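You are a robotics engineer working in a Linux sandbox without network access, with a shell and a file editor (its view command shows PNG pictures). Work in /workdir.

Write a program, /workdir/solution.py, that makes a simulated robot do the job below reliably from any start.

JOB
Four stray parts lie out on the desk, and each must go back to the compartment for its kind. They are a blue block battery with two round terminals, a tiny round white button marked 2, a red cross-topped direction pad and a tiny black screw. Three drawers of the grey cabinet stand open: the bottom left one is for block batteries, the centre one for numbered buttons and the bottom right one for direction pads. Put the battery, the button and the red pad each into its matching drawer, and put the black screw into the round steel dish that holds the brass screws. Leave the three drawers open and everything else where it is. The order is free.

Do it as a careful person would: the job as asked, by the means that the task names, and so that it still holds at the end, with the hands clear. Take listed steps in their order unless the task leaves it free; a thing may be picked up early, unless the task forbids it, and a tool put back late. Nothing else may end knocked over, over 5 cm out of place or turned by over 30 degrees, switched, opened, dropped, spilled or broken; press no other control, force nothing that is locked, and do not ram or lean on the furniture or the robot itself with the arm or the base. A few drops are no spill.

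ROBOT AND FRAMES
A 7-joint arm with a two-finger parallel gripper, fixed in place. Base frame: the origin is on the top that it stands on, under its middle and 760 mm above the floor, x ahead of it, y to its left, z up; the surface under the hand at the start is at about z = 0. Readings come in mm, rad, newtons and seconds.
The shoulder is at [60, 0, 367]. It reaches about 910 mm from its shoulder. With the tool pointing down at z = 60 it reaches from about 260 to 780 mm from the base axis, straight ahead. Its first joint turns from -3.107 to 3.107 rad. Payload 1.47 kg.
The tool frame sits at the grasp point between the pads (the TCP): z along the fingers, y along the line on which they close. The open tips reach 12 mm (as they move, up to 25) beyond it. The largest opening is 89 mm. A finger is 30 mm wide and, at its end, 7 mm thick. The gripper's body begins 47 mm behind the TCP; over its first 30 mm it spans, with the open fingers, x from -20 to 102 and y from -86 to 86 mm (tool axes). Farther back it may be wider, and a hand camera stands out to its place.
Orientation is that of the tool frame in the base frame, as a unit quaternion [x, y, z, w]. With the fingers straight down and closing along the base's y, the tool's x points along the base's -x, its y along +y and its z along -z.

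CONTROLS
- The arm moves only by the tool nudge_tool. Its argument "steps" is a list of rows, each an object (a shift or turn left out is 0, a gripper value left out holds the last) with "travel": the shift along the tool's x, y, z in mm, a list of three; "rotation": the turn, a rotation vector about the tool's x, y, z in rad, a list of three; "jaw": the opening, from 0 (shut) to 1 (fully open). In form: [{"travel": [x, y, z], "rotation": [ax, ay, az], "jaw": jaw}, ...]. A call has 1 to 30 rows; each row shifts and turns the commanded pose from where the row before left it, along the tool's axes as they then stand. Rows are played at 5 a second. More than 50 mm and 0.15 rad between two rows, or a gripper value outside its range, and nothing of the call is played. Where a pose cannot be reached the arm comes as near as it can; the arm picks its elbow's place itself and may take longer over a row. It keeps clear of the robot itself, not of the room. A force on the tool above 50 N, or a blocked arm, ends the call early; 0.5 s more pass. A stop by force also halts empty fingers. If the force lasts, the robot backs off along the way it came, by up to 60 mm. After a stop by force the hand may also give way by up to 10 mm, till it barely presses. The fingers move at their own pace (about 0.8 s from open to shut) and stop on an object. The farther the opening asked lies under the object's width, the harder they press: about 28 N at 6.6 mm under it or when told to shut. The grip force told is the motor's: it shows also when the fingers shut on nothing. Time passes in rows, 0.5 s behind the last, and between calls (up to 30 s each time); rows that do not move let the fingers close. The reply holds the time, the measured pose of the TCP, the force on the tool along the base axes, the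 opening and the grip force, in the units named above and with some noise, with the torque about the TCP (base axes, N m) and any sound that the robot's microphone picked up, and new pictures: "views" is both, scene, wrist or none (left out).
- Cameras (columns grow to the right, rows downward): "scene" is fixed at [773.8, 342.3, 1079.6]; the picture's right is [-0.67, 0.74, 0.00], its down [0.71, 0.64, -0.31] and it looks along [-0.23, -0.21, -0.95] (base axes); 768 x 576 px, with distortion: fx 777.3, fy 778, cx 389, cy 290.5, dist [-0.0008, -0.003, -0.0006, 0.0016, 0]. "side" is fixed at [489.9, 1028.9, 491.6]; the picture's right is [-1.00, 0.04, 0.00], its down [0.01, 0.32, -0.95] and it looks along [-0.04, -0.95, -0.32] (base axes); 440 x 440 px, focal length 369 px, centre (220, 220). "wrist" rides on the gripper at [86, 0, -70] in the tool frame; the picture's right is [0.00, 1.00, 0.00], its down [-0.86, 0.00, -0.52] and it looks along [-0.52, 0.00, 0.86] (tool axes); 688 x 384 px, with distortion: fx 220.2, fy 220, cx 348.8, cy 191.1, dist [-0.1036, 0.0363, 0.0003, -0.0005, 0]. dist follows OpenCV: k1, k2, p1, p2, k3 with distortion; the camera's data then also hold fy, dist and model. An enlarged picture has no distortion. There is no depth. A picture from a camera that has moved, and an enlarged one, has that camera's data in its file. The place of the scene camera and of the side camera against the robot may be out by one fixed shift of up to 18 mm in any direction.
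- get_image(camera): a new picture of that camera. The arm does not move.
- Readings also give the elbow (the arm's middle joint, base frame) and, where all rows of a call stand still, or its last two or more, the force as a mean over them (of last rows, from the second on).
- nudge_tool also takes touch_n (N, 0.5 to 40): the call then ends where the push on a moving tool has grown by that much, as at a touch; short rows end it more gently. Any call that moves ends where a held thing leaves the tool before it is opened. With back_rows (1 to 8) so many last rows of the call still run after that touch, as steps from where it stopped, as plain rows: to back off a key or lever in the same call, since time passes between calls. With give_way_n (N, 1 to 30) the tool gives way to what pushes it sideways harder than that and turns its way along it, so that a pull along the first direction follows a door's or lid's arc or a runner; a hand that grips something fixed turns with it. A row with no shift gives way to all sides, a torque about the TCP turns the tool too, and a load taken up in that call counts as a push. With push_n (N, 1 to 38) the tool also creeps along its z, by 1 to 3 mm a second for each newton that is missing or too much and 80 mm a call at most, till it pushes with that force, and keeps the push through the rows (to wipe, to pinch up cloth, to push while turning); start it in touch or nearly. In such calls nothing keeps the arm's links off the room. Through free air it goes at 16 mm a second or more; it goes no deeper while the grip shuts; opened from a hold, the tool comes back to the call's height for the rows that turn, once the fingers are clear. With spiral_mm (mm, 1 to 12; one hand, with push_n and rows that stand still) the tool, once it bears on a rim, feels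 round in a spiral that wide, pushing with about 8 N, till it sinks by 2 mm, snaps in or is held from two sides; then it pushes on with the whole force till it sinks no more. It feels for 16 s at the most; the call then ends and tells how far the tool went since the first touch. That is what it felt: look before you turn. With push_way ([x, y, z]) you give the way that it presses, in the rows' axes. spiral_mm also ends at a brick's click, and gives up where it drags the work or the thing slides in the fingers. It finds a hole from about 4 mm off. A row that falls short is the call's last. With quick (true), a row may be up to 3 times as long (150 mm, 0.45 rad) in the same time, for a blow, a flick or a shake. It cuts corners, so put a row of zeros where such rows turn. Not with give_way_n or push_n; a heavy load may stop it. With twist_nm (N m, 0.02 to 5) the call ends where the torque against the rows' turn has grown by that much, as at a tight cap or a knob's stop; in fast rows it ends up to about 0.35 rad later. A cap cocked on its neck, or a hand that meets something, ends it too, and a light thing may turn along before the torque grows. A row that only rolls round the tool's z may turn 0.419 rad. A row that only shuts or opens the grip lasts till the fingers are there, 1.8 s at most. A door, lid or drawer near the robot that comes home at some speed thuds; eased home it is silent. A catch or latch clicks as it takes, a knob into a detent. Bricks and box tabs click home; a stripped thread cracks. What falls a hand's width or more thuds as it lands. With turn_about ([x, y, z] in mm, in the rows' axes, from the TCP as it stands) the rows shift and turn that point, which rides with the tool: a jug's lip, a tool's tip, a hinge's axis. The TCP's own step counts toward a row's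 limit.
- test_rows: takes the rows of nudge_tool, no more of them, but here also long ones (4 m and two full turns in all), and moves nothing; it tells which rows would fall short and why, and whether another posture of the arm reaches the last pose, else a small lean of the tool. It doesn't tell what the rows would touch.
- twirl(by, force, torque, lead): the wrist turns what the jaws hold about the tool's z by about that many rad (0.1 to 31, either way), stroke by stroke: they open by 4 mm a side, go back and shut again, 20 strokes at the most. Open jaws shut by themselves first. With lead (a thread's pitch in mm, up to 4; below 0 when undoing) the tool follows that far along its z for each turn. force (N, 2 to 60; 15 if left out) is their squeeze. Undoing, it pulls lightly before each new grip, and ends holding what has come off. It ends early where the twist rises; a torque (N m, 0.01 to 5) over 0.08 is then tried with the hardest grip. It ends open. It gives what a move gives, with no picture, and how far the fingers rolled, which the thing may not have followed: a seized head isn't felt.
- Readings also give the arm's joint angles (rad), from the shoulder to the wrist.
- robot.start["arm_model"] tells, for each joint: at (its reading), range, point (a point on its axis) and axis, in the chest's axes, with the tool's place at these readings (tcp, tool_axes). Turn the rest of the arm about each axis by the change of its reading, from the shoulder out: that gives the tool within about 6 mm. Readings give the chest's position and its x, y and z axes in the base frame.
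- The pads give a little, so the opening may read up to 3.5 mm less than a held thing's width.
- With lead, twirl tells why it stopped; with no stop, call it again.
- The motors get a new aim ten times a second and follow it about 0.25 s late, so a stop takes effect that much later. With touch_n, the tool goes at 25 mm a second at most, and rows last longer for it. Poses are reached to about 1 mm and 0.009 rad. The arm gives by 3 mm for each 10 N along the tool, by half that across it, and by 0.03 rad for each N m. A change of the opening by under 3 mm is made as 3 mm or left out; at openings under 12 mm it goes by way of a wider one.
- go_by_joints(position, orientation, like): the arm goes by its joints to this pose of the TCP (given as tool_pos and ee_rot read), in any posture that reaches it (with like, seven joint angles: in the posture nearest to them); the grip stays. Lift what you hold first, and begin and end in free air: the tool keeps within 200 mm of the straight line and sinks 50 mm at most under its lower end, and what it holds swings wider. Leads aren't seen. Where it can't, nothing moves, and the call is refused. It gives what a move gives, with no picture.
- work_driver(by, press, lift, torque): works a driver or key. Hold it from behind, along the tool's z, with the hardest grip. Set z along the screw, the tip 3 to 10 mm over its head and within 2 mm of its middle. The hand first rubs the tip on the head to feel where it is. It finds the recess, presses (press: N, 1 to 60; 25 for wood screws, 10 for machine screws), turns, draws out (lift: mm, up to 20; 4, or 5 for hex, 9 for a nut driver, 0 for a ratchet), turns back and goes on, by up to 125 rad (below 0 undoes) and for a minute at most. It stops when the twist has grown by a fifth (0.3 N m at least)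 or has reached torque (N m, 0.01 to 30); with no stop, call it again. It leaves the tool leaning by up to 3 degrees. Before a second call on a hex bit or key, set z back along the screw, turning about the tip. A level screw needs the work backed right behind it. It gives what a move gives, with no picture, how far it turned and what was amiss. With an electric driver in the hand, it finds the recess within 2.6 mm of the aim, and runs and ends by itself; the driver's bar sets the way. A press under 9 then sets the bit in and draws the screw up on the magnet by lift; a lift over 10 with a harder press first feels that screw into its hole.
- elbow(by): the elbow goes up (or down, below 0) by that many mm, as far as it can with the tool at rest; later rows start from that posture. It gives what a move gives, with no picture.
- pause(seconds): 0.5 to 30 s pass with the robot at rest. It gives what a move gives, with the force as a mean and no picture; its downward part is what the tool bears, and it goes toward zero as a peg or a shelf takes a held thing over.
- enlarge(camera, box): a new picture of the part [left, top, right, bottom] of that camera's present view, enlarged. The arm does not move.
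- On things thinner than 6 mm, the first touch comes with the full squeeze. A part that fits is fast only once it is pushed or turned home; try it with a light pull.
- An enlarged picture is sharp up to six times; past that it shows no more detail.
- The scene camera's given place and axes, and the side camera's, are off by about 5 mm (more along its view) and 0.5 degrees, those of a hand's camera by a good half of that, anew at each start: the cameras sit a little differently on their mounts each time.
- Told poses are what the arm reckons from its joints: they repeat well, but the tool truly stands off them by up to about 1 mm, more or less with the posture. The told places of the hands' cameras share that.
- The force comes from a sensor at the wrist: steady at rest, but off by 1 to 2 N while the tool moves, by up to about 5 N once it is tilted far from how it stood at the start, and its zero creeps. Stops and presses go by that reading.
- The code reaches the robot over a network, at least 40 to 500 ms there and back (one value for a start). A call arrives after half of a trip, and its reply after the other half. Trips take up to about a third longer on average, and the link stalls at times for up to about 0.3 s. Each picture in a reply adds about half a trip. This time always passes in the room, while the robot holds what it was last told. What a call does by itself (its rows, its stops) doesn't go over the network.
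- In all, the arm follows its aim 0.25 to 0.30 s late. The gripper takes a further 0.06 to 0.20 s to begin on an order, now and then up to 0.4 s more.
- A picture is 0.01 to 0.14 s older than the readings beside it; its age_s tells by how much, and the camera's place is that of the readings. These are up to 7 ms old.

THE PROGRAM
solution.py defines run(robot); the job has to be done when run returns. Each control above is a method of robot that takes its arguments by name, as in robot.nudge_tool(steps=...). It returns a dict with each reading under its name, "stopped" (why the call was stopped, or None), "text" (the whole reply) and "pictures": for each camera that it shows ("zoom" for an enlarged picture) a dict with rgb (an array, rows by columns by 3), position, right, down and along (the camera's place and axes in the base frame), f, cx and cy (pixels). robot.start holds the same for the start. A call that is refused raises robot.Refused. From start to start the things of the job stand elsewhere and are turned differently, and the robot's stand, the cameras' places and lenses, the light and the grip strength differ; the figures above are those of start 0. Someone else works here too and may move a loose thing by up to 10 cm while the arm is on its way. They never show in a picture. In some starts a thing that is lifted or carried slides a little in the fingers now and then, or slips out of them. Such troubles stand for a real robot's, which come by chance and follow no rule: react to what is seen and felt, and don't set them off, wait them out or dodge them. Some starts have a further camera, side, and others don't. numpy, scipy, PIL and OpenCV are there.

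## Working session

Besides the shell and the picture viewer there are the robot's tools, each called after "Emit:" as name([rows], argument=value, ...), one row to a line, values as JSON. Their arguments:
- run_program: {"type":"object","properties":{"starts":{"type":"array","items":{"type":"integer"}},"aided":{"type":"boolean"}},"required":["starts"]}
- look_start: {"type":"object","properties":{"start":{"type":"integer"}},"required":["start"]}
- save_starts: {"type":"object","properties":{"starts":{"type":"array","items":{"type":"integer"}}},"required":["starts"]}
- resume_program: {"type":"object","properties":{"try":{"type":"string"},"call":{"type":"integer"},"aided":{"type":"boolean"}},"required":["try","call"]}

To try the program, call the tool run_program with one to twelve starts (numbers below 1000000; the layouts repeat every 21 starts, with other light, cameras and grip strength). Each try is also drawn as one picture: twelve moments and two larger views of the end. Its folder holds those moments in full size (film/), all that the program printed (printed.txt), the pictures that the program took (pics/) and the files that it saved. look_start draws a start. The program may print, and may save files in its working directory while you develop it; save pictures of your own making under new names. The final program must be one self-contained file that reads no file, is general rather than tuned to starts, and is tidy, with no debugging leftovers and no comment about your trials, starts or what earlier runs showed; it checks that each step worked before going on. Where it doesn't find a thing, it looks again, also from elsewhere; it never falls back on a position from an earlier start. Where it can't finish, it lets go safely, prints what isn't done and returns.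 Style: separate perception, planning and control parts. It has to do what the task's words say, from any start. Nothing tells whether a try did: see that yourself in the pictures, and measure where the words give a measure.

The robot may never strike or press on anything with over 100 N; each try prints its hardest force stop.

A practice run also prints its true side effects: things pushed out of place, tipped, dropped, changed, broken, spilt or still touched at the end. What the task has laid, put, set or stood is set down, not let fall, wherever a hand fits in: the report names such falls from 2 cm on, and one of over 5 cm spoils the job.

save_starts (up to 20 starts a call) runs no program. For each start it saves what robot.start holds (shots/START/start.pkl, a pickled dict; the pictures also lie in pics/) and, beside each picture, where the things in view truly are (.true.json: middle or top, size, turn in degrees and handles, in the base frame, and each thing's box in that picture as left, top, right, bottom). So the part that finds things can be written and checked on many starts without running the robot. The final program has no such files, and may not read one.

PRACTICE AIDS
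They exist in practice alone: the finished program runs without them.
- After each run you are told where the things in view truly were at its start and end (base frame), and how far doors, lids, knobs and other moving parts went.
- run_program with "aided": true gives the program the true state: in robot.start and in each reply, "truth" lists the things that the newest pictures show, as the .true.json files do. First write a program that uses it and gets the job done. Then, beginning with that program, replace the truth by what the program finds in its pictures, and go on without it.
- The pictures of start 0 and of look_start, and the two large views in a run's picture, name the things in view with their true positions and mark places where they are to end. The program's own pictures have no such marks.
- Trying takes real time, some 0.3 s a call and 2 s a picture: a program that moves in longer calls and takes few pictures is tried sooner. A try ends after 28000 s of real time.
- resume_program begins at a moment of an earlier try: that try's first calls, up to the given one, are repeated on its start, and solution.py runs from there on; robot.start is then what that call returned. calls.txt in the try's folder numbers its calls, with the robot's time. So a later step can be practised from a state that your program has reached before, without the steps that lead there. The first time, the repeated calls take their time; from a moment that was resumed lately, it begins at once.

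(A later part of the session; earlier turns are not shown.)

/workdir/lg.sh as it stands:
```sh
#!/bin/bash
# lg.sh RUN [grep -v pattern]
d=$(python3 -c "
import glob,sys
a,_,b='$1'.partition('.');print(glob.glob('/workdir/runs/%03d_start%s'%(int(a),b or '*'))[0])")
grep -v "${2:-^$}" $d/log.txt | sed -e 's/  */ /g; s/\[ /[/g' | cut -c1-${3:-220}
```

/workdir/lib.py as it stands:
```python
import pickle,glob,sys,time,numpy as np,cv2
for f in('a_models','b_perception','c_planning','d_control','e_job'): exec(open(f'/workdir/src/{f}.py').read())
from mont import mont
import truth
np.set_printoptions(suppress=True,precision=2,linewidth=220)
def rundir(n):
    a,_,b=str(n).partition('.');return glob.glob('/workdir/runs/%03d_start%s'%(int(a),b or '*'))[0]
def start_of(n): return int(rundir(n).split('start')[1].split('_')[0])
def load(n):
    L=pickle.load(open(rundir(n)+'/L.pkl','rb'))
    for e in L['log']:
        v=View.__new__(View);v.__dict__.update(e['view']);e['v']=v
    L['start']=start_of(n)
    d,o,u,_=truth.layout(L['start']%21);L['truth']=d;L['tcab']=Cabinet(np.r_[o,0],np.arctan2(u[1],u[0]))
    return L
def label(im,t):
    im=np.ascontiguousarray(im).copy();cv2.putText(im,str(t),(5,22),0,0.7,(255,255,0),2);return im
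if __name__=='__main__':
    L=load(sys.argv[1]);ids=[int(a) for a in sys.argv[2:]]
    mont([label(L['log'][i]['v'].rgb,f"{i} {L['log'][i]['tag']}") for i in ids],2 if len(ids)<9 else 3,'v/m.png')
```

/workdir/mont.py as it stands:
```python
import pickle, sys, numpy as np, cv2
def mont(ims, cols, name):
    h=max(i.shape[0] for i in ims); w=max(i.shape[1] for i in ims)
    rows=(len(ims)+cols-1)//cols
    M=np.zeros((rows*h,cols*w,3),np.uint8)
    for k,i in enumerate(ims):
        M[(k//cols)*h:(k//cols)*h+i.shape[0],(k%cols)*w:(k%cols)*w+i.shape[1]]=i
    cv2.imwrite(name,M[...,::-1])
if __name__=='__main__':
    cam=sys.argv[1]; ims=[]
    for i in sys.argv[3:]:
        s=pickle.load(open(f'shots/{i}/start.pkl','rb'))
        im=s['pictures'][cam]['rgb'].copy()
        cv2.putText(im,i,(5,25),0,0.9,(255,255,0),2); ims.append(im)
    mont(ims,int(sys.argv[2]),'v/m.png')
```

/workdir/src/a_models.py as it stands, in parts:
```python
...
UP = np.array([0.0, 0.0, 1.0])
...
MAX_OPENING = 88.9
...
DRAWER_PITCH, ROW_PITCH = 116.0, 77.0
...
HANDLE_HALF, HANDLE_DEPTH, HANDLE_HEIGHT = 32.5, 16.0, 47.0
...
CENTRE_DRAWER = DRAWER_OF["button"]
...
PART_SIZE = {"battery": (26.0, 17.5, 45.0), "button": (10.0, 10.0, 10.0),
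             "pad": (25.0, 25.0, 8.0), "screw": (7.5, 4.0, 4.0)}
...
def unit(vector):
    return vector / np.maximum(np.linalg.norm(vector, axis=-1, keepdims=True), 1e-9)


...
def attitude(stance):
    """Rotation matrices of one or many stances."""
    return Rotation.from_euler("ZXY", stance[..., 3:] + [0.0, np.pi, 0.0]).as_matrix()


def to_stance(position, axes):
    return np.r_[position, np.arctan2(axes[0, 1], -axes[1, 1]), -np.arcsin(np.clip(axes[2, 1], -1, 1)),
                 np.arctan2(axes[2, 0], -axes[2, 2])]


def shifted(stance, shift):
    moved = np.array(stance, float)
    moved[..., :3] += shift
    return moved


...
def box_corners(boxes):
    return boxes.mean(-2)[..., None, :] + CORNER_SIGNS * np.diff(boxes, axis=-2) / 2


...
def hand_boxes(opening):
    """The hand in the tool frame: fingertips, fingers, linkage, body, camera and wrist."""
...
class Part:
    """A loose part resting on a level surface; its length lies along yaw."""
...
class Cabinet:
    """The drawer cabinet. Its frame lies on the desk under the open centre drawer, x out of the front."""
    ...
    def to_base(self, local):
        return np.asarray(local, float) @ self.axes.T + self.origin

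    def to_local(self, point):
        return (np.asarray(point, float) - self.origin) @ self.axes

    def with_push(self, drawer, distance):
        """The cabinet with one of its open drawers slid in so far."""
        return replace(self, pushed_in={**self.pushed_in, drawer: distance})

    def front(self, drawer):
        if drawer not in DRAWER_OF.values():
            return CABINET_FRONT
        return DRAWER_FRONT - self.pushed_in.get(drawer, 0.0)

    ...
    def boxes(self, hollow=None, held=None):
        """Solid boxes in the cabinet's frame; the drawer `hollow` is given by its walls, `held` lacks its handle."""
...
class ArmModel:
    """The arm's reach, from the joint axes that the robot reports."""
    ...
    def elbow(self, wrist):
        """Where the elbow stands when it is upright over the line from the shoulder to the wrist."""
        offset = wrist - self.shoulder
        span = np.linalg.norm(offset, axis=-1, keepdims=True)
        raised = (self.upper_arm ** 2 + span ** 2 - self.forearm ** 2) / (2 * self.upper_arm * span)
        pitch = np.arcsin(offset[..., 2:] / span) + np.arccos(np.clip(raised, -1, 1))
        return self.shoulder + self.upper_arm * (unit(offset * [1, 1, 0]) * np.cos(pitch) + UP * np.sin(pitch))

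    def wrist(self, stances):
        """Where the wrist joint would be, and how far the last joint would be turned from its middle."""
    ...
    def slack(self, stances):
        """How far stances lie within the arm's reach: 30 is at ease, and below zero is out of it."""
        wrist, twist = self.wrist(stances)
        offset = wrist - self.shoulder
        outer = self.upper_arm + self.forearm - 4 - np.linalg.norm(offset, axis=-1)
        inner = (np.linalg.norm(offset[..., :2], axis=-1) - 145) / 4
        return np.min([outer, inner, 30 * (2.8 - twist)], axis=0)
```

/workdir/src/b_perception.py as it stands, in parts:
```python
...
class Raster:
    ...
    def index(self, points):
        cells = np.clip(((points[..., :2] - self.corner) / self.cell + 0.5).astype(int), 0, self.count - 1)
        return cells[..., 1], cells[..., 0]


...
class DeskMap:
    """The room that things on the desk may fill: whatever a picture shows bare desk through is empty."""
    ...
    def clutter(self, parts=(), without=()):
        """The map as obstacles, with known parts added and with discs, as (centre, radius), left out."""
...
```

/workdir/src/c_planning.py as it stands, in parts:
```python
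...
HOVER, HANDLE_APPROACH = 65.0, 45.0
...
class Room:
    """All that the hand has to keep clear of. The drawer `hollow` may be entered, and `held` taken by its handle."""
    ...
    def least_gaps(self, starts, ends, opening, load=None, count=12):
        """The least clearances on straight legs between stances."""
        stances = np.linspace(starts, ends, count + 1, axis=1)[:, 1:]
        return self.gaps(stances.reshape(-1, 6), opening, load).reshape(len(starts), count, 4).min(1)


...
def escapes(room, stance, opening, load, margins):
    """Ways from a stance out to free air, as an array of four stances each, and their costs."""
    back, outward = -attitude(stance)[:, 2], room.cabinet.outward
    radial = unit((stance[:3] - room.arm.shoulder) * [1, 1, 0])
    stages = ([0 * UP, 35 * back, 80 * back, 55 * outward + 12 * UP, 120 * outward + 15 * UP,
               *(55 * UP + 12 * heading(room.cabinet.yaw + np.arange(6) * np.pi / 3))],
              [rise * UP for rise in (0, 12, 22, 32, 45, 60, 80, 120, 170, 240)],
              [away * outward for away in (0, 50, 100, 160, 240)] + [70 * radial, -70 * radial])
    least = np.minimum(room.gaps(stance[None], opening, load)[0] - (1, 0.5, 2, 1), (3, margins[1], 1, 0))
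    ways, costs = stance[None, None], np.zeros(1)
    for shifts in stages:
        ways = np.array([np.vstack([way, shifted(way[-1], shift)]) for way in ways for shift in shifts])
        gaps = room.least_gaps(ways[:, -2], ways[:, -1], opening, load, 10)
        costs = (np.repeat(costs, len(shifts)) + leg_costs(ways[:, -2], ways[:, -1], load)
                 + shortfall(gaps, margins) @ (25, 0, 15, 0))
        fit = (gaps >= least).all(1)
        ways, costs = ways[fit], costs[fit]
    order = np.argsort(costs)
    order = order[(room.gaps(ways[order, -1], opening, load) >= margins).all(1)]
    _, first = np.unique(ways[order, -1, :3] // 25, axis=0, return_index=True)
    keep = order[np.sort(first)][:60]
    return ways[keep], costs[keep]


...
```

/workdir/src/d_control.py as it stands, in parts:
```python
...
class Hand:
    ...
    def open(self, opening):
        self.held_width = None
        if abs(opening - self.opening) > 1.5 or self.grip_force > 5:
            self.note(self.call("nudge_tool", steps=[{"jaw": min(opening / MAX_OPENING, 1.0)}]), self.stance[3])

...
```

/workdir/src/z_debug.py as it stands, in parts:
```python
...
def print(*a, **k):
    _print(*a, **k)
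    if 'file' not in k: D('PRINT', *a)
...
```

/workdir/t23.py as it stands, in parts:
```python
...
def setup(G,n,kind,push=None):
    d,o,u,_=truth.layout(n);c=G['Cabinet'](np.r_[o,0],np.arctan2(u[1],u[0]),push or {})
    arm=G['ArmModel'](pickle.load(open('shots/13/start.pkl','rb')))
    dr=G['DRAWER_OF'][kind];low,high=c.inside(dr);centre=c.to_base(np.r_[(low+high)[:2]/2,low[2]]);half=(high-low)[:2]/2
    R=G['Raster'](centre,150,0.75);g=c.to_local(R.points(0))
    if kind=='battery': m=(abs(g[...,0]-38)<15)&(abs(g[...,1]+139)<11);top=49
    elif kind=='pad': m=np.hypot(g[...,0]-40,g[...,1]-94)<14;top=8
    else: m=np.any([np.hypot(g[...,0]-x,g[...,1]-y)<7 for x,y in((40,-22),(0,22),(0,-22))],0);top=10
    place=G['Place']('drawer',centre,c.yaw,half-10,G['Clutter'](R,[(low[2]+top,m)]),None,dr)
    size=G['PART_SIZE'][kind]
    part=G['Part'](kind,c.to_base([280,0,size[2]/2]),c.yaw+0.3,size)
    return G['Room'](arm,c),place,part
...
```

```bash
cd /workdir && cat > t31.py <<'E'
from lib import *
L=load('18.18')
arm=ArmModel(pickle.load(open('shots/13/start.pkl','rb')))
cab=Cabinet(*L['cab']).with_push(CENTRE_DRAWER,107.)
desk=DeskMap(cab,L['white']);desk.filled=L['desk']
print({k:cab.to_local(np.array(v)[:3] if not isinstance(v,dict) else 0).round() for k,v in L['truth'].items()} if 0 else '')
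print('shoulder',cab.to_local(arm.shoulder))
bat=Part('battery',np.array([692.6,18.5,22.5]),np.radians(124),PART_SIZE['battery'])
print('battery',cab.to_local(bat.centre))
for parts in ([],[bat]):
  room=Room(arm,cab,(desk.clutter(parts),))
  for drawer in ((1,0),(-1,0)):
    now=0;pushed_in=108
    sliding = replace(room, cabinet=cab.with_push(drawer, max(now, pushed_in) + 12), held=drawer)
    handle = np.array([cab.front(drawer) + 3, drawer[0] * DRAWER_PITCH, drawer[1] * ROW_PITCH + HANDLE_HEIGHT])
    tips = box_corners(hand_boxes(2 * HANDLE_HALF)[:2]).reshape(-1, 3)
    print(drawer,len(parts))
    for tilt in np.radians(np.r_[15:86:10, -15:-86:-10]):
        stance = np.array([0.0, 0.0, 0.0, cab.yaw + np.pi * (tilt > 0), 0.0, tilt])
        corners = tips @ attitude(stance).T @ cab.axes
        foremost = corners[corners[:, 0].argmin()] * [1, 0, 1]
        stance[:3] = cab.to_base(handle - foremost + 14.0 * (abs(tilt) / (np.pi / 2)) ** 3 * UP)
        ends = [shifted(stance, away * cab.outward) for away in (now - pushed_in, HANDLE_APPROACH)]
        print('  ',round(np.degrees(tilt)),cab.to_local(stance[:3]).round(),sliding.least_gaps(np.array([stance, stance]), np.array(ends), MAX_OPENING, count=6).round().tolist())
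E
python3 t31.py; python3 truth.py | sed -n '1,3p;14,22p' | cut -c1-260
```

```text
shoulder [432.8  492.37 367.2 ]
battery [-2.69 33.16 22.5 ]
(1, 0) 0
   15 [ 98. 116.  62.] [[-55.0, 47.0, 10.0, 47.0], [45.0, 47.0, 10.0, 42.0]]
   25 [100. 116.  59.] [[-35.0, 41.0, 7.0, 34.0], [65.0, 41.0, 10.0, 29.0]]
   35 [102. 116.  55.] [[-13.0, 36.0, 3.0, 21.0], [86.0, 36.0, 10.0, 18.0]]
   45 [103. 116.  52.] [[8.0, 32.0, -2.0, 13.0], [96.0, 32.0, 10.0, 10.0]]
   55 [103. 116.  49.] [[21.0, 29.0, 1.0, 7.0], [93.0, 29.0, 10.0, 5.0]]
   65 [103. 116.  47.] [[22.0, 27.0, -6.0, 2.0], [92.0, 27.0, 9.0, 1.0]]
   75 [101. 116.  45.] [[22.0, 10.0, -4.0, -0.0], [92.0, 10.0, 1.0, -1.0]]
   85 [ 99. 116.  45.] [[23.0, -6.0, -8.0, -2.0], [92.0, -6.0, -4.0, -3.0]]
   -15 [ 98. 116.  62.] [[-0.0, 47.0, 10.0, 20.0], [92.0, 47.0, 10.0, 29.0]]
   -25 [100. 116.  59.] [[17.0, 41.0, 7.0, 32.0], [94.0, 41.0, 10.0, 42.0]]
   -35 [102. 116.  55.] [[19.0, 36.0, 3.0, 45.0], [96.0, 36.0, 10.0, 54.0]]
   -45 [103. 116.  52.] [[20.0, 21.0, -2.0, 56.0], [96.0, 21.0, 10.0, 54.0]]
   -55 [103. 116.  49.] [[21.0, -4.0, 1.0, 59.0], [93.0, -4.0, 10.0, 54.0]]
   -65 [103. 116.  47.] [[22.0, -26.0, -6.0, 58.0], [92.0, -26.0, 9.0, 54.0]]
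   -75 [101. 116.  45.] [[22.0, -45.0, -4.0, 57.0], [92.0, -45.0, 1.0, 54.0]]
   -85 [ 99. 116.  45.] [[23.0, -60.0, -8.0, 57.0], [92.0, -60.0, -4.0, 54.0]]
(-1, 0) 0
   15 [  98. -116.   62.] [[-55.0, 47.0, 4.0, -1.0], [45.0, 47.0, 4.0, 43.0]]
   25 [ 100. -116.   59.] [[-35.0, 41.0, 1.0, 16.0], [65.0, 41.0, 3.0, 37.0]]
   35 [ 102. -116.   55.] [[-13.0, 36.0, -4.0, 28.0], [79.0, 36.0, 5.0, 31.0]]
   45 [ 103. -116.   52.] [[8.0, 32.0, -4.0, 28.0], [92.0, 32.0, 5.0, 25.0]]
   55 [ 103. -116.   49.] [[21.0, 29.0, 1.0, 23.0], [92.0, 29.0, 4.0, 21.0]]
   65 [ 103. -116.   47.] [[22.0, 27.0, -2.0, 20.0], [92.0, 27.0, 3.0, 18.0]]
   75 [ 101. -116.   45.] [[22.0, 10.0, -18.0, 17.0], [92.0, 10.0, -14.0, 16.0]]
   85 [  99. -116.   45.] [[23.0, -6.0, -21.0, 9.0], [92.0, -6.0, -21.0, 15.0]]
   -15 [  98. -116.   62.] [[-0.0, 47.0, 4.0, -1.0], [87.0, 47.0, 4.0, 28.0]]
   -25 [ 100. -116.   59.] [[17.0, 41.0, 1.0, 16.0], [92.0, 41.0, 3.0, 34.0]]
   -35 [ 102. -116.   55.] [[19.0, 36.0, -4.0, 28.0], [92.0, 36.0, 5.0, 41.0]]
   -45 [ 103. -116.   52.] [[20.0, 21.0, -4.0, 33.0], [92.0, 21.0, 5.0, 47.0]]
   -55 [ 103. -116.   49.] [[21.0, -4.0, 1.0, 34.0], [92.0, -4.0, 4.0, 52.0]]
   -65 [ 103. -116.   47.] [[22.0, -26.0, -2.0, 30.0], [92.0, -26.0, 3.0, 55.0]]
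   -75 [ 101. -116.   45.] [[22.0, -45.0, -18.0, 22.0], [92.0, -45.0, -14.0, 48.0]]
   -85 [  99. -116.   45.] [[23.0, -60.0, -21.0, 9.0], [92.0, -60.0, -21.0, 33.0]]
(1, 0) 1
   15 [ 98. 116.  62.] [[-55.0, 47.0, 7.0, 47.0], [45.0, 47.0, 10.0, 42.0]]
   25 [100. 116.  59.] [[-35.0, 41.0, 5.0, 34.0], [65.0, 41.0, 10.0, 29.0]]
   35 [102. 116.  55.] [[-13.0, 36.0, 3.0, 21.0], [86.0, 36.0, 10.0, 18.0]]
   45 [103. 116.  52.] [[8.0, 32.0, -2.0, 13.0], [96.0, 32.0, 10.0, 10.0]]
   55 [103. 116.  49.] [[21.0, 29.0, 1.0, 7.0], [93.0, 29.0, 10.0, 5.0]]
   65 [103. 116.  47.] [[22.0, 27.0, -6.0, 2.0], [92.0, 27.0, 9.0, 1.0]]
   75 [101. 116.  45.] [[22.0, 10.0, -4.0, -0.0], [92.0, 10.0, 1.0, -1.0]]
   85 [ 99. 116.  45.] [[23.0, -6.0, -8.0, -2.0], [92.0, -6.0, -4.0, -3.0]]
   -15 [ 98. 116.  62.] [[-0.0, 47.0, 7.0, 20.0], [92.0, 47.0, 10.0, 29.0]]
   -25 [100. 116.  59.] [[17.0, 41.0, 5.0, 32.0], [94.0, 41.0, 10.0, 42.0]]
   -35 [102. 116.  55.] [[19.0, 36.0, 3.0, 45.0], [96.0, 36.0, 10.0, 54.0]]
   -45 [103. 116.  52.] [[20.0, 21.0, -2.0, 56.0], [96.0, 21.0, 10.0, 54.0]]
   -55 [103. 116.  49.] [[21.0, -4.0, 1.0, 59.0], [93.0, -4.0, 10.0, 54.0]]
   -65 [103. 116.  47.] [[22.0, -26.0, -6.0, 58.0], [92.0, -26.0, 9.0, 54.0]]
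   -75 [101. 116.  45.] [[22.0, -45.0, -4.0, 57.0], [92.0, -45.0, 1.0, 54.0]]
   -85 [ 99. 116.  45.] [[23.0, -60.0, -8.0, 57.0], [92.0, -60.0, -4.0, 54.0]]
(-1, 0) 1
   15 [  98. -116.   62.] [[-55.0, 47.0, 4.0, -1.0], [45.0, 47.0, 4.0, 43.0]]
   25 [ 100. -116.   59.] [[-35.0, 41.0, 1.0, 16.0], [65.0, 41.0, 3.0, 37.0]]
   35 [ 102. -116.   55.] [[-13.0, 36.0, -4.0, 28.0], [79.0, 36.0, 5.0, 31.0]]
   45 [ 103. -116.   52.] [[8.0, 32.0, -4.0, 28.0], [92.0, 32.0, 5.0, 25.0]]
   55 [ 103. -116.   49.] [[21.0, 29.0, 1.0, 23.0], [92.0, 29.0, 4.0, 21.0]]
   65 [ 103. -116.   47.] [[22.0, 27.0, -2.0, 20.0], [92.0, 27.0, 3.0, 18.0]]
   75 [ 101. -116.   45.] [[22.0, 10.0, -18.0, 17.0], [92.0, 10.0, -14.0, 16.0]]
   85 [  99. -116.   45.] [[23.0, -6.0, -21.0, 9.0], [92.0, -6.0, -21.0, 15.0]]
   -15 [  98. -116.   62.] [[-0.0, 47.0, 4.0, -1.0], [87.0, 47.0, 4.0, 28.0]]
   -25 [ 100. -116.   59.] [[17.0, 41.0, 1.0, 16.0], [92.0, 41.0, 3.0, 34.0]]
   -35 [ 102. -116.   55.] [[19.0, 36.0, -4.0, 28.0], [92.0, 36.0, 5.0, 41.0]]
   -45 [ 103. -116.   52.] [[20.0, 21.0, -4.0, 33.0], [92.0, 21.0, 5.0, 47.0]]
   -55 [ 103. -116.   49.] [[21.0, -4.0, 1.0, 34.0], [92.0, -4.0, 4.0, 52.0]]
   -65 [ 103. -116.   47.] [[22.0, -26.0, -2.0, 30.0], [92.0, -26.0, 3.0, 55.0]]
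   -75 [ 101. -116.   45.] [[22.0, -45.0, -18.0, 22.0], [92.0, -45.0, -14.0, 48.0]]
   -85 [  99. -116.   45.] [[23.0, -60.0, -21.0, 9.0], [92.0, -60.0, -21.0, 33.0]]
0 o [782. 116.] u [-0.71  0.71] base (470, -634) ('attery', (349, 49), 56) ('button', (251, -212), 106) ('on pad', (118, -151), 19) ('w dish', (430, -328), 170)
1 o [747.  80.] u [-0.71  0.71] base (471, -584) ('attery', (337, 142), 92) ('button', (323, -130), 99) ('on pad', (193, -171), 54) ('w dish', (449, -339), 22)
2 o [712. 116.] u [-0.71  0.71] base (421, -585) ('attery', (255, -32), 78) ('button', (318, -150), 75) ('on pad', (222, -125), 17) ('w dish', (285, -268), 47)
13 o [712.  45.] u [-0.71  0.71] base (471, -535) ('attery', (52, -14), 46) ('button', (232, -65), 35) ('on pad', (198, -200), 53) ('w dish', (302, -278), 42)
14 o [747.  80.] u [-0.71  0.71] base (471, -584) ('attery', (79, -33), 58) ('button', (318, -198), 71) ('on pad', (212, -145), 27) ('w dish', (444, -361), 117)
15 o [747.  80.] u [-0.71  0.71] base (471, -584) ('attery', (316, -131), 147) ('button', (357, -135), 146) ('on pad', (184, -146), 156) ('w dish', (299, -334), 172)
16 o [472. 285.] u [-1. -0.] base (472, -284) ('attery', (213, 170), 55) ('button', (269, -180), 22) ('on pad', (218, -169), 170) ('w dish', (358, -517), 165)
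17 o [ 585. -472.] u [0. 1.] base (471, -585) ('attery', (299, 135), 175) ('button', (278, -57), 83) ('on pad', (201, -249), 27) ('w dish', (352, -373), 20)
18 o [712.  45.] u [-0.71  0.71] base (471, -535) ('attery', (-3, -36), 151) ('button', (232, -68), 1) ('on pad', (189, -166), 84) ('w dish', (404, -207), 169)
19 o [712.  45.] u [-0.71  0.71] base (471, -535) ('attery', (321, 77), 156) ('button', (348, -171), 88) ('on pad', (176, -164), 123) ('w dish', (349, -287), 113)
20 o [747. 151.] u [-0.71  0.71] base (421, -634) ('attery', (333, -53), 136) ('button', (270, -231), 129) ('on pad', (210, -178), 88) ('w dish', (364, -379), 53)
block battery 21 [  -3 -193] [349 170] 24.0 [26.0, 18.0, 48.0]
```

```bash
cd /workdir && cat > t32.py <<'E'
from lib import *
L=load(sys.argv[1])
cab=Cabinet(*L['cab'])
desk=DeskMap(cab,L['white']);desk.filled=L['desk']
cl=desk.clutter()
xs=np.arange(-80,560,1.0);ys=np.arange(-330,620,1.0)
X,Y=np.meshgrid(xs,ys,indexing='ij');P=cab.to_base(np.stack([X,Y,0*X],-1));idx=cl.raster.index(P)
im=np.zeros(X.shape+(3,),np.uint8)+40
cols=[(60,60,200),(60,200,200),(60,200,60),(220,220,60),(230,60,60)]
for (top,d),c in zip(cl.layers,cols): im[d[idx]<0]=c
for b in cab.boxes(): cv2.rectangle(im,(int(b[0,1]+330),int(b[0,0]+80)),(int(b[1,1]+330),int(b[1,0]+80)),(255,255,255),1)
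cv2.imwrite('v/d.png',im[...,::-1])
E
python3 t32.py 18.18; ls runs/018_start18 runs/018_start18/film | head -30
```

```text
runs/018_start18:
L.pkl
calls.txt
film
film.png
log.txt
pics
printed.txt
solution.py

runs/018_start18/film:
00_0s.png
01_40s.png
02_94s.png
03_143s.png
04_209s.png
05_335s.png
06_465s.png
07_720s.png
08_844s.png
09_992s.png
10_1221s.png
11_1393s.png
```

View /workdir/v/d.png

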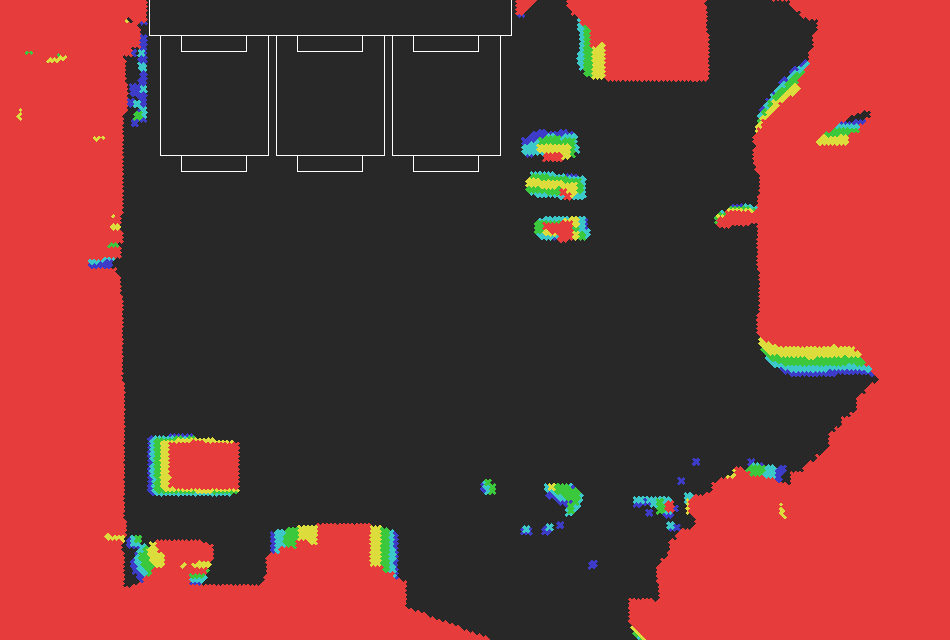

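```bash
cd /workdir && python3 lib.py 18.18 5 9 13 14
```

```text
(no output)
```

View /workdir/v/m.png

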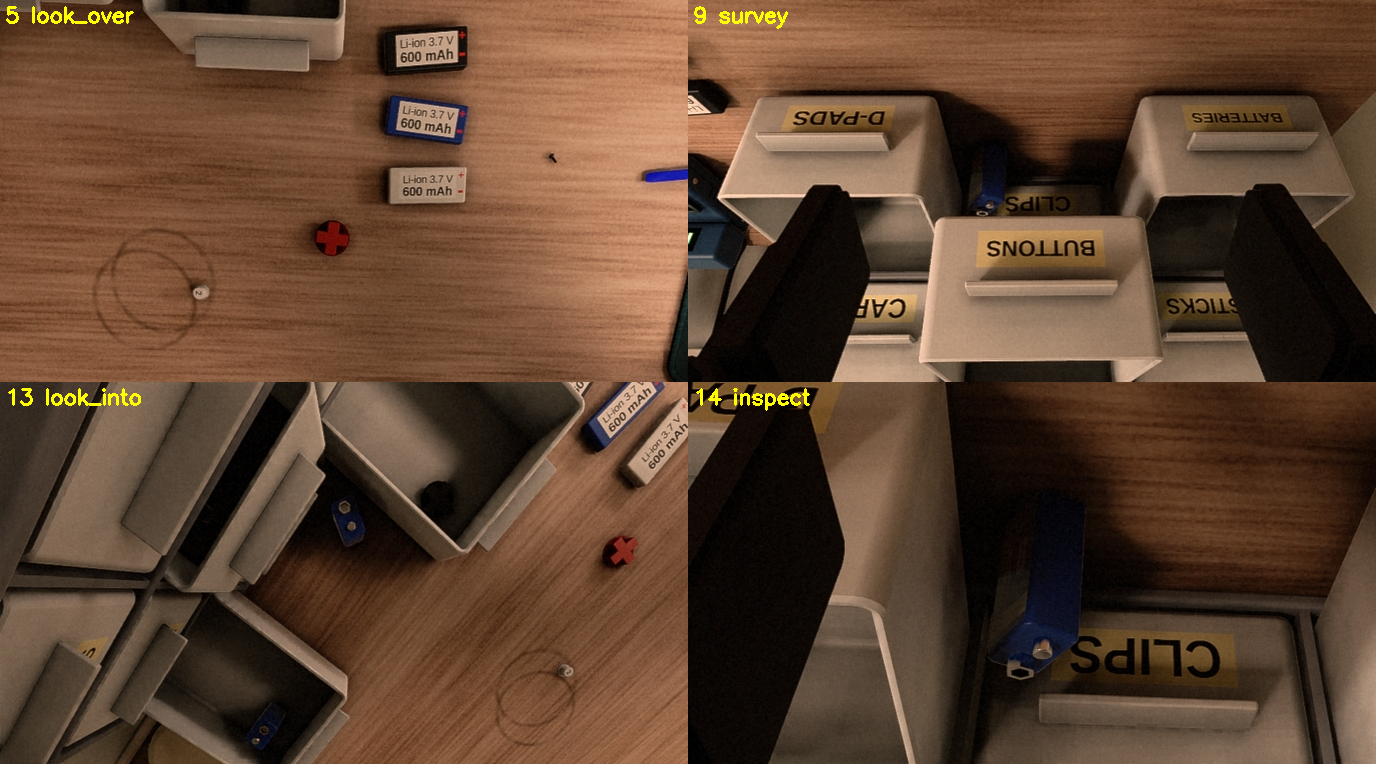

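```bash
cd /workdir && ./lg.sh 18.0 '^$' 330 | sed -n '/look_into/,$p' | grep -v '^ #.*nudge 1 ' | head -75
```

```text
LOOK 10 look_into f 390 eye [32. -111. 278.] [374. -2. 10.]
 measure_push -2.00 0.1s
 fit_cabinet [Cab([782.4 115.5] 134.79), 0.75] 0.2s
 #35 nudge 16 [407. 17.4 141.3] w 88.7 F [-0.1 0. 0. ] q [0.6 0.6 0.1 1.8 -0.1 0.7 0.7] 
LOOK 11 inspect f 524 eye [360. -51. 214.] [368. 0. 2.]
 find_parts [Part(battery [568.6 398.5] yaw 11 h 45 q 1.00)] 0.2s
 #38 nudge 15 [340.5 223.8 389.5] w 88.7 F [-0.2 -0.2 -0.4] q [0.4 -0.3 0.1 2.2 0. 1.3 0.4] 
 #39 go_by 0 [341. 223.9 389.8] w 88.7 F [-0.2 0.1 -0.3] q [0.5 -0.3 0.1 2.2 0. 1.3 -0. ] 
 straighten None 0.6s
 #41 nudge 16 [341.2 223.8 390.5] w 88.7 F [-0.3 0.3 -0.1] q [0.6 -0.3 -0. 2.2 -0. 1.3 -1.2] 
 #42 nudge 15 [340.9 223.9 389.3] w 88.7 F [-0.3 0. 0.3] q [0.7 -0.4 -0.7 2.4 0.9 1.3 -2.1] 
 test_rows 12 row 11, 12 (row 11: the arm is stretched; short by 62.0 mm and 0.593 rad; another posture of the arm reaches the last pose)
 test_rows 12 row 11, 12 (row 11: the arm is stretched; short by 66.0 mm and 0.611 rad; another posture of the arm reaches the last pose)
 test_rows 12 row 11, 12 (row 11: the arm is stretched; short by 62.0 mm and 0.593 rad; another posture of the arm reaches the last pose)
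 test_rows 12 row 11, 12 (row 11: the arm is stretched; short by 66.0 mm and 0.611 rad; another posture of the arm reaches the last pose)
 #48 nudge 15 [342.3 222.9 390.2] w 88.7 F [0. -0.1 -0.1] q [0.6 -0.3 -0. 2.2 -0. 1.3 -1.2] 
 #49 go_by 0 [342. 223.9 390.1] w 88.7 F [0.2 0. 0. ] q [0.4 -0.3 0.1 2.2 0. 1.3 -0. ] 
 straighten None 0.5s
 #51 nudge 24 [341. 223.7 389.8] w 88.7 F [-0.2 0.2 -0.2] q [0.1 -0.4 0.4 2.2 0.1 1.3 1.8] 
 #52 nudge 12 [342.3 224.2 390. ] w 88.7 F [-0.3 0.2 0.2] q [0.2 -0.4 -0.1 2.4 0.9 1.3 1.2] 
 test_rows 10 row 8, 9, 10 (row 8: the arm is stretched; short by 51.0 mm and 0.541 rad; another posture of the arm reaches the last pose)
 test_rows 11 row 9, 10, 11 (row 9: the arm is stretched; short by 47.0 mm and 0.541 rad; another posture of the arm reaches the last pose)
 test_rows 10 row 8, 9, 10 (row 8: the arm is stretched; short by 51.0 mm and 0.541 rad; another posture of the arm reaches the last pose)
 test_rows 11 row 9, 10, 11 (row 9: the arm is stretched; short by 47.0 mm and 0.541 rad; another posture of the arm reaches the last pose)
 #58 nudge 12 [342. 223.2 390.8] w 88.7 F [-0.1 0.1 0.2] q [0.1 -0.4 0.3 2.2 0.1 1.3 1.8] 
 #59 go_by 0 [341.4 223.6 390.6] w 88.7 F [-0.2 0.2 -0.1] q [0.4 -0.3 0.1 2.2 0. 1.3 -0. ] 
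 straighten None 0.6s
 #61 nudge 16 [341.4 224. 390.3] w 88.7 F [-0.1 -0.2 0. ] q [0.6 -0.3 -0. 2.2 -0. 1.3 -1.2] 
 #62 nudge 13 [341.2 223.8 389.3] w 88.7 F [-0.1 -0.1 0.1] q [0.7 -0.4 -0.6 2.4 0.8 1.2 -1.9] 
 test_rows 11 row 9, 10, 11 (row 9: the arm is stretched; short by 38.0 mm and 0.628 rad; another posture of the arm reaches the last pose)
 test_rows 12 row 10, 11, 12 (row 10: joint 1 at its end (1 is at the shoulder); short by 18.0 mm and 0.419 rad; another posture of the arm reaches the last pose)
 test_rows 12 row 10, 11, 12 (row 10: the arm is stretched; short by 38.0 mm and 0.628 rad; another posture of the arm reaches the last pose)
 test_rows 13 row 11, 12, 13 (row 11: joint 1 at its end (1 is at the shoulder); short by 18.0 mm and 0.419 rad; another posture of the arm reaches the last pose)
 plan_transfer None 14.0s
PRINT battery: it cannot be carried straight from where it lies
 #68 nudge 15 [286.2 2.6 141.3] w 88.7 F [0.1 0. -0.1] q [0.9 0.7 -0.5 1.6 0.5 0.9 -1.4] 
LOOK 12 inspect f 509 eye [356. -45. 215.] [97. -0. 2.]
 find_parts [Part(battery [569.6 397. ] yaw 11 h 45 q 1.00)] 0.2s
 plan_transfer [Rel(b19 o0 w 26 gtilt 0 gcost 0 at [210. -0. 23.] [-147. 0. 0.] drop 14 h 0 sink 3 cost 0), Route([[286, 3, 141], [338, -47, 171], [350, -47, 116]]), Route([[350, -47, 51], [350, -47, 83], [330, 0, 78], [330, 0, 66], [210, 0, 51]])] 9.8s
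 #72 nudge 5 [338.3 -47.4 170.9] w 41.9 F [-0.1 0. 0. ] q [0.9 0.8 -0.4 1.4 0.4 1. -1.3] 
 #73 nudge 5 [349.2 -47.2 116.2] w 41.9 F [0. -0.1 -0.3] q [1. 0.9 -0.4 1.4 0.4 0.9 -1.3] 
LOOK 13 look_again f 645 eye [425. -91. 186.] [101. -0. 0.]
 find_parts [Part(battery [568.7 396.7] yaw 162 h 45 q 0.93)] 0.2s
 look_again Part(battery [568.7 396.7] yaw 162 h 45 q 0.93) 0.3s
 #75 nudge 8 [349.4 -47.3 196.9] w 41.9 F [-0.1 0. -0.2] q [1. 0.8 -0.5 1.4 0.4 1.1 -1.3] 
 plan_transfer [Rel(b19 o0 w 26 gtilt 0 gcost 0 at [210. -0. 23.] [-155. 0. 0.] drop 14 h 0 sink 3 cost 0), Route([[349, -47, 197], [350, -46, 196], [350, -46, 116]]), Route([[350, -46, 51], [350, -46, 83], [330, 0, 78], [330, 0, 66], [210, 0, 51]])] 9.6s
 #79 nudge 8 [350.4 -46. 196. ] w 41.6 F [0.1 0.1 0. ] q [1. 0.8 -0.6 1.4 0.4 1.1 -0.8] 
 #80 nudge 5 [350.3 -47. 116. ] w 41.6 F [-0.7 -0.1 0. ] q [1. 0.9 -0.5 1.4 0.5 1. -0.9] 
LOOK 14 look_again f 608 eye [394. -121. 186.] [72. 0. -0.]
 find_parts [Part(battery [568.7 398. ] yaw 15 h 45 q 1.00)] 0.2s
 look_again Part(battery [568.7 398. ] yaw 15 h 45 q 1.00) 0.3s
 #82 nudge 8 [350.1 -46.6 196. ] w 41.6 F [-0.3 0. -0.4] q [1. 0.8 -0.5 1.4 0.4 1.1 -0.8] 
 plan_transfer [Rel(b19 o0 w 26 gtilt 0 gcost 0 at [210. 0. 23.] [-112. -0. -0.] drop 14 h 0 sink 3 cost 0), Route([[350, -47, 196], [351, -47, 196], [351, -47, 116]]), Route([[351, -47, 51], [351, -47, 86], [330, 0, 78], [330, 0, 66], [210, 0, 51]])] 9.5s
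 #86 nudge 9 [350.4 -46.9 196. ] w 41.6 F [0. 0.1 -0.2] q [1. 0.8 -0.4 1.4 0.4 1.1 -1.4] 
 #87 nudge 5 [351.3 -47.8 116.5] w 41.6 F [0. 0. 0.4] q [1. 0.9 -0.4 1.4 0.4 0.9 -1.4] 
LOOK 15 look_again f 626 eye [429. -87. 186.] [105. -0. 0.]
 find_parts [Part(battery [569.3 396.1] yaw 163 h 45 q 0.96)] 0.2s
 look_again Part(battery [569.3 396.1] yaw 163 h 45 q 0.96) 0.3s
 #89 nudge 8 [351.2 -47.8 196.1] w 41.6 F [-0.1 0.2 -0.2] q [1. 0.8 -0.4 1.4 0.3 1.1 -1.4] 
 plan_transfer [Rel(b19 o0 w 26 gtilt 0 gcost 0 at [210. -0. 23.] [-155. 0. 0.] drop 14 h 0 sink 3 cost 0), Route([[351, -48, 196], [349, -46, 196], [349, -46, 116]]), Route([[349, -46, 51], [349, -46, 83], [330, 0, 78], [330, 0, 66], [210, 0, 51]])] 9.7s
 #93 nudge 9 [349. -46.6 195.4] w 41.9 F [-0.1 0.1 -0.1] q [1. 0.8 -0.6 1.4 0.4 1.1 -0.8] 
 #94 nudge 5 [350. -46.4 116. ] w 41.9 F [0.3 0.2 -0.3] q [1. 0.9 -0.5 1.4 0.5 1. -0.9] 
LOOK 16 look_again f 615 eye [396. -119. 186.] [73. 0. -0.]
 find_parts [Part(battery [568.7 397.9] yaw 17 h 45 q 1.00)] 0.2s
 look_again Part(battery [568.7 397.9] yaw 17 h 45 q 1.00) 0.3s
 #96 nudge 8 [349. -46.6 196.8] w 41.9 F [0. 0. -0.1] q [1. 0.8 -0.5 1.4 0.4 1.1 -0.8] 
PRINT battery: it never lay where it had just been seen
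 #99 nudge 15 [342.6 223.6 389.9] w 88.7 F [-0.1 0.4 0.1] q [1.3 -0.4 -0.6 2.2 -0.3 1.3 -0.5] 
 #100 go_by 0 [341.8 223.4 389.8] w 88.7 F [-0.1 0. -0.1] q [0.4 -0.3 0.1 2.2 0. 1.3 -0. ] 
 straighten None 0.5s
 #102 nudge 19 [67.7 -46.3 199.7] w 88.7 F [0. 0.2 -0.2] q [0.3 1. -0. 1. 0. 1. -0. ] 
LOOK 17 look_into f 403 eye [37. -110. 284.] [16. 1. 10.]
 measure_push -2.00 0.1s
 fit_cabinet [Cab([782.4 115.4] 134.76), 0.78] 0.3s
 #105 nudge 15 [392.7 26.6 144.3] w 88.7 F [-0.1 0.1 -0.3] q [0.7 0.5 0. 1.9 -0. 0.7 0.4] 
```

```bash
cd /workdir && cat > t33.py <<'E'
import re,glob,pickle,numpy as np
exec(open('src/a_models.py').read())
np.set_printoptions(suppress=True,precision=2,linewidth=200)
st=pickle.load(open('shots/13/start.pkl','rb'));m=st['arm_model'];chest=np.array(st['chest position'])
print(np.array(m['range']).T)
def fk(q):
    R=np.eye(3);t=np.zeros(3)
    for a,p,d in zip(m['axis'],m['point'],np.array(q)-m['at']):
        r=Rotation.from_rotvec(np.array(a)*d).as_matrix();t=t+R@(np.array(p)-r@p);R=R@r
    return R@m['tcp']+t+chest,R@np.array(m['tool_axes']).T
arm=ArmModel(st)
def bend(S):
    w,_=arm.wrist(S);f=unit(w-arm.elbow(w));side=unit(np.cross(UP,w-arm.shoulder));down=np.cross(side,f)
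    al=attitude(S)[...,2];return (al*down).sum(-1),(al*side).sum(-1)
if __name__=='__main__':
  for run in ('018_start0','018_start11','018_start13','018_start18'):
    print(run);last=None
    for l in open(f'runs/{run}/log.txt'):
        k=re.search(r' q \[([^\]]*)\]',l)
        if not k: continue
        q=np.array(k.group(1).split(),float);S=to_stance(*fk(q))
        if (abs(S[5])>0.6 or q[5]<0.15) and (last is None or abs(q-last).max()>0.45):
            last=q;print('  ',l.split()[0],q,'r %.0f z %.0f tilt %.0f'%(np.hypot(*(S[:2]-arm.shoulder[:2])),S[2],np.degrees(S[5])),np.array(bend(S)),arm.slack(S).round())
E
python3 t33.py | head -90
```

```text
[[-3.05 -2.02 -3.05 -0.05 -3.05 -1.66 -3.05]
 [ 3.05  2.06  3.05  3.16  3.05  3.11  3.05]]
018_start0
   #42 [ 0.7 -0.4 -0.7  2.4  0.9  1.3 -2.1] r 386 z 417 tilt 64 [0.49 0.87] 22.0
   #52 [ 0.2 -0.4 -0.1  2.4  0.9  1.3  1.2] r 387 z 411 tilt -51 [0.62 0.78] 33.0
   #62 [ 0.7 -0.4 -0.6  2.4  0.8  1.2 -1.9] r 392 z 399 tilt 55 [0.59 0.81] 28.0
   #133 [ 0.5 -0.8  0.1  2.9 -0.7  0.4 -2.1] r 373 z 356 tilt -45 [ 0.47 -0.37] 4.0
   #136 [ 0.4  0.5  0.4  2.1 -2.   0.6 -0.8] r 592 z 161 tilt -49 [-0.04 -0.39] 52.0
   #165 [ 0.9  1.  -0.2  1.7 -0.1  0.1  0.7] r 651 z 8 tilt 22 [ 0.31 -0.14] 59.0
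   #171 [ 0.6  1.3  0.   0.6 -0.6  1.5 -1. ] r 683 z 139 tilt -37 [ 0.82 -0.56] 0.0
   #173 [ 0.6  1.3 -0.2  0.8 -1.   1.  -1.2] r 780 z 147 tilt -59 [ 0.4  -0.82] 12.0
   #267 [ 0.   0.5  0.   2.5 -0.   0.1 -0. ] r 398 z 28 tilt 2 [0.32 0.  ] 42.0
   #297 [ 0.7  0.3 -0.   2.9 -0.5 -0.   0.4] r 249 z 35 tilt -3 [0.21 0.01] 11.0
018_start11
   #42 [-1.3  0.2  0.8  1.9 -0.8  2.   2.5] r 374 z 394 tilt 62 [ 0.62 -0.62] 16.0
   #45 [-1.1  0.9  0.6  1.7 -1.1  1.8  2.8] r 453 z 133 tilt 63 [ 0.71 -0.7 ] 9.0
   #53 [-1.2  1.   0.4  1.2 -1.5  1.6  2.2] r 681 z 234 tilt 68 [ 0.37 -0.93] 24.0
   #56 [-1.2  1.5  0.3  0.6 -1.7  1.1  2.1] r 807 z 117 tilt 67 [ 0.22 -0.84] 2.0
   #61 [-1.2  1.   0.3  0.9 -1.6  1.2  1.9] r 804 z 362 tilt 72 [ 0.26 -0.87] 21.0
   #148 [-1.4  0.4 -0.   2.7  0.   0.1 -0. ] r 316 z 27 tilt -3 [0.32 0.  ] 27.0
018_start13
   #46 [ 0.4  0.   0.8  2.2 -1.   1.8  2.4] r 376 z 398 tilt 73 [ 0.48 -0.81] 17.0
   #49 [ 0.4  0.8  0.4  1.8 -1.5  1.7  2.6] r 545 z 188 tilt 78 [ 0.27 -0.96] 12.0
   #58 [ 0.4  0.8  0.3  2.1 -2.   1.4  2.8] r 553 z 102 tilt 76 [-0.23 -0.89] 4.0
   #81 [ 0.2 -0.8  0.3  2.7  0.4  0.6  2.8] r 389 z 409 tilt -37 [ 0.7  -0.01] -9.0
   #207 [ 0.1  0.4 -0.   2.6  0.   0.1  1.1] r 374 z 45 tilt 1 [0.32 0.  ] 36.0
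   #269 [-0.   0.4 -0.1  2.6  0.5  0.1 -0.7] r 370 z 46 tilt 3 [0.29 0.01] 34.0
018_start18
   #50 [ 0.6 -0.2  0.5  2.4 -1.   1.5 -1. ] r 374 z 378 tilt -67 [ 0.49 -0.86] 43.0
   #52 [ 0.4  0.7  0.2  2.  -1.6  1.2 -0.6] r 549 z 120 tilt -64 [ 0.13 -0.89] 60.0
   #62 [ 0.3  1.   0.2  0.9 -0.6  1.8 -0.5] r 586 z 220 tilt -39 [ 0.82 -0.43] 18.0
   #76 [ 0.6 -0.2  0.5  2.4 -1.   1.5 -1. ] r 374 z 378 tilt -67 [ 0.49 -0.86] 43.0
   #78 [ 0.3  0.7  0.1  1.8 -1.7  1.1 -0.7] r 647 z 190 tilt -70 [ 0.01 -0.86] 57.0
   #87 [ 0.3  1.   0.2  0.9 -0.6  1.8 -0.5] r 586 z 220 tilt -39 [ 0.82 -0.43] 18.0
   #110 [ 0.6 -0.2  0.5  2.4 -1.   1.5 -1. ] r 374 z 378 tilt -67 [ 0.49 -0.86] 43.0
   #112 [ 0.4  0.7  0.2  2.  -1.6  1.2 -0.6] r 549 z 120 tilt -64 [ 0.13 -0.89] 60.0
   #134 [ 0.6 -0.2  0.5  2.4 -1.   1.5 -1. ] r 374 z 378 tilt -67 [ 0.49 -0.86] 43.0
   #136 [ 0.3  0.7  0.1  1.8 -1.7  1.  -0.7] r 650 z 176 tilt -65 [ 0.03 -0.81] 57.0
   #158 [ 0.4  0.5  0.   2.  -0.7  1.1 -0.6] r 463 z 142 tilt -39 [ 0.77 -0.57] 62.0
   #168 [ 0.6 -0.2  0.5  2.4 -1.   1.5 -1. ] r 374 z 378 tilt -67 [ 0.49 -0.86] 43.0
   #170 [ 0.4  0.7  0.2  2.  -1.6  1.2 -0.6] r 549 z 120 tilt -64 [ 0.13 -0.89] 60.0
   #192 [ 0.6 -0.2  0.5  2.4 -1.   1.5 -0.9] r 374 z 378 tilt -67 [ 0.49 -0.86] 43.0
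   #194 [ 0.3  0.7  0.1  1.8 -1.7  1.1 -0.7] r 647 z 190 tilt -70 [ 0.01 -0.86] 57.0
   #226 [ 0.6 -0.2  0.5  2.4 -1.   1.5 -1. ] r 374 z 378 tilt -67 [ 0.49 -0.86] 43.0
   #228 [ 0.4  0.7  0.2  2.  -1.6  1.2 -0.6] r 549 z 120 tilt -64 [ 0.13 -0.89] 60.0
   #249 [ 0.6 -0.2  0.5  2.4 -1.   1.5 -1. ] r 374 z 378 tilt -67 [ 0.49 -0.86] 43.0
   #251 [ 0.3  0.7  0.1  1.8 -1.7  1.  -0.7] r 650 z 176 tilt -65 [ 0.03 -0.81] 57.0
   #261 [ 0.3  1.   0.2  0.9 -0.5  1.9 -0.5] r 554 z 218 tilt -41 [ 0.81 -0.34] 18.0
   #285 [ 0.6 -0.2  0.5  2.4 -1.   1.5 -1. ] r 374 z 378 tilt -67 [ 0.49 -0.86] 43.0
   #287 [ 0.4  0.7  0.2  1.9 -1.6  1.2 -0.6] r 589 z 151 tilt -66 [ 0.13 -0.89] 60.0
   #309 [ 0.6 -0.2  0.5  2.4 -1.   1.5 -1. ] r 374 z 378 tilt -67 [ 0.49 -0.86] 43.0
   #311 [ 0.3  0.7  0.1  1.8 -1.7  1.1 -0.7] r 647 z 190 tilt -70 [ 0.01 -0.86] 57.0
   #343 [ 0.6 -0.2  0.5  2.4 -1.   1.5 -1. ] r 374 z 378 tilt -67 [ 0.49 -0.86] 43.0
   #345 [ 0.4  0.7  0.2  2.  -1.6  1.2 -0.6] r 549 z 120 tilt -64 [ 0.13 -0.89] 60.0
   #367 [ 0.6 -0.2  0.5  2.4 -1.   1.5 -1. ] r 374 z 378 tilt -67 [ 0.49 -0.86] 43.0
   #369 [ 0.3  0.7  0.1  1.8 -1.7  1.1 -0.7] r 647 z 190 tilt -70 [ 0.01 -0.86] 57.0
   #461 [-0.3  0.4  0.   2.6  0.   0.1 -0.4] r 374 z 45 tilt 2 [0.32 0.  ] 36.0
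   #466 [ 0.1  0.1  0.   3.1  0.1 -0.1 -0. ] r 225 z 64 tilt 2 [ 0.12 -0.01] -2.0
   #494 [ 0.5  0.3 -0.2  2.9 -1.3  0.1  3. ] r 197 z 30 tilt 9 [ 0.18 -0.14] 4.0
   #497 [ 1.   0.4 -0.6  2.9 -1.1 -0.1  2.9] r 214 z 25 tilt 8 [ 0.13 -0.13] 6.0
   #540 [ 0.5  0.3 -0.2  2.9 -1.3  0.1  3.1] r 197 z 30 tilt 10 [ 0.18 -0.14] 4.0
   #542 [ 1.   0.4 -0.6  2.9 -1.1 -0.1  2.9] r 214 z 25 tilt 8 [ 0.13 -0.13] 6.0
```

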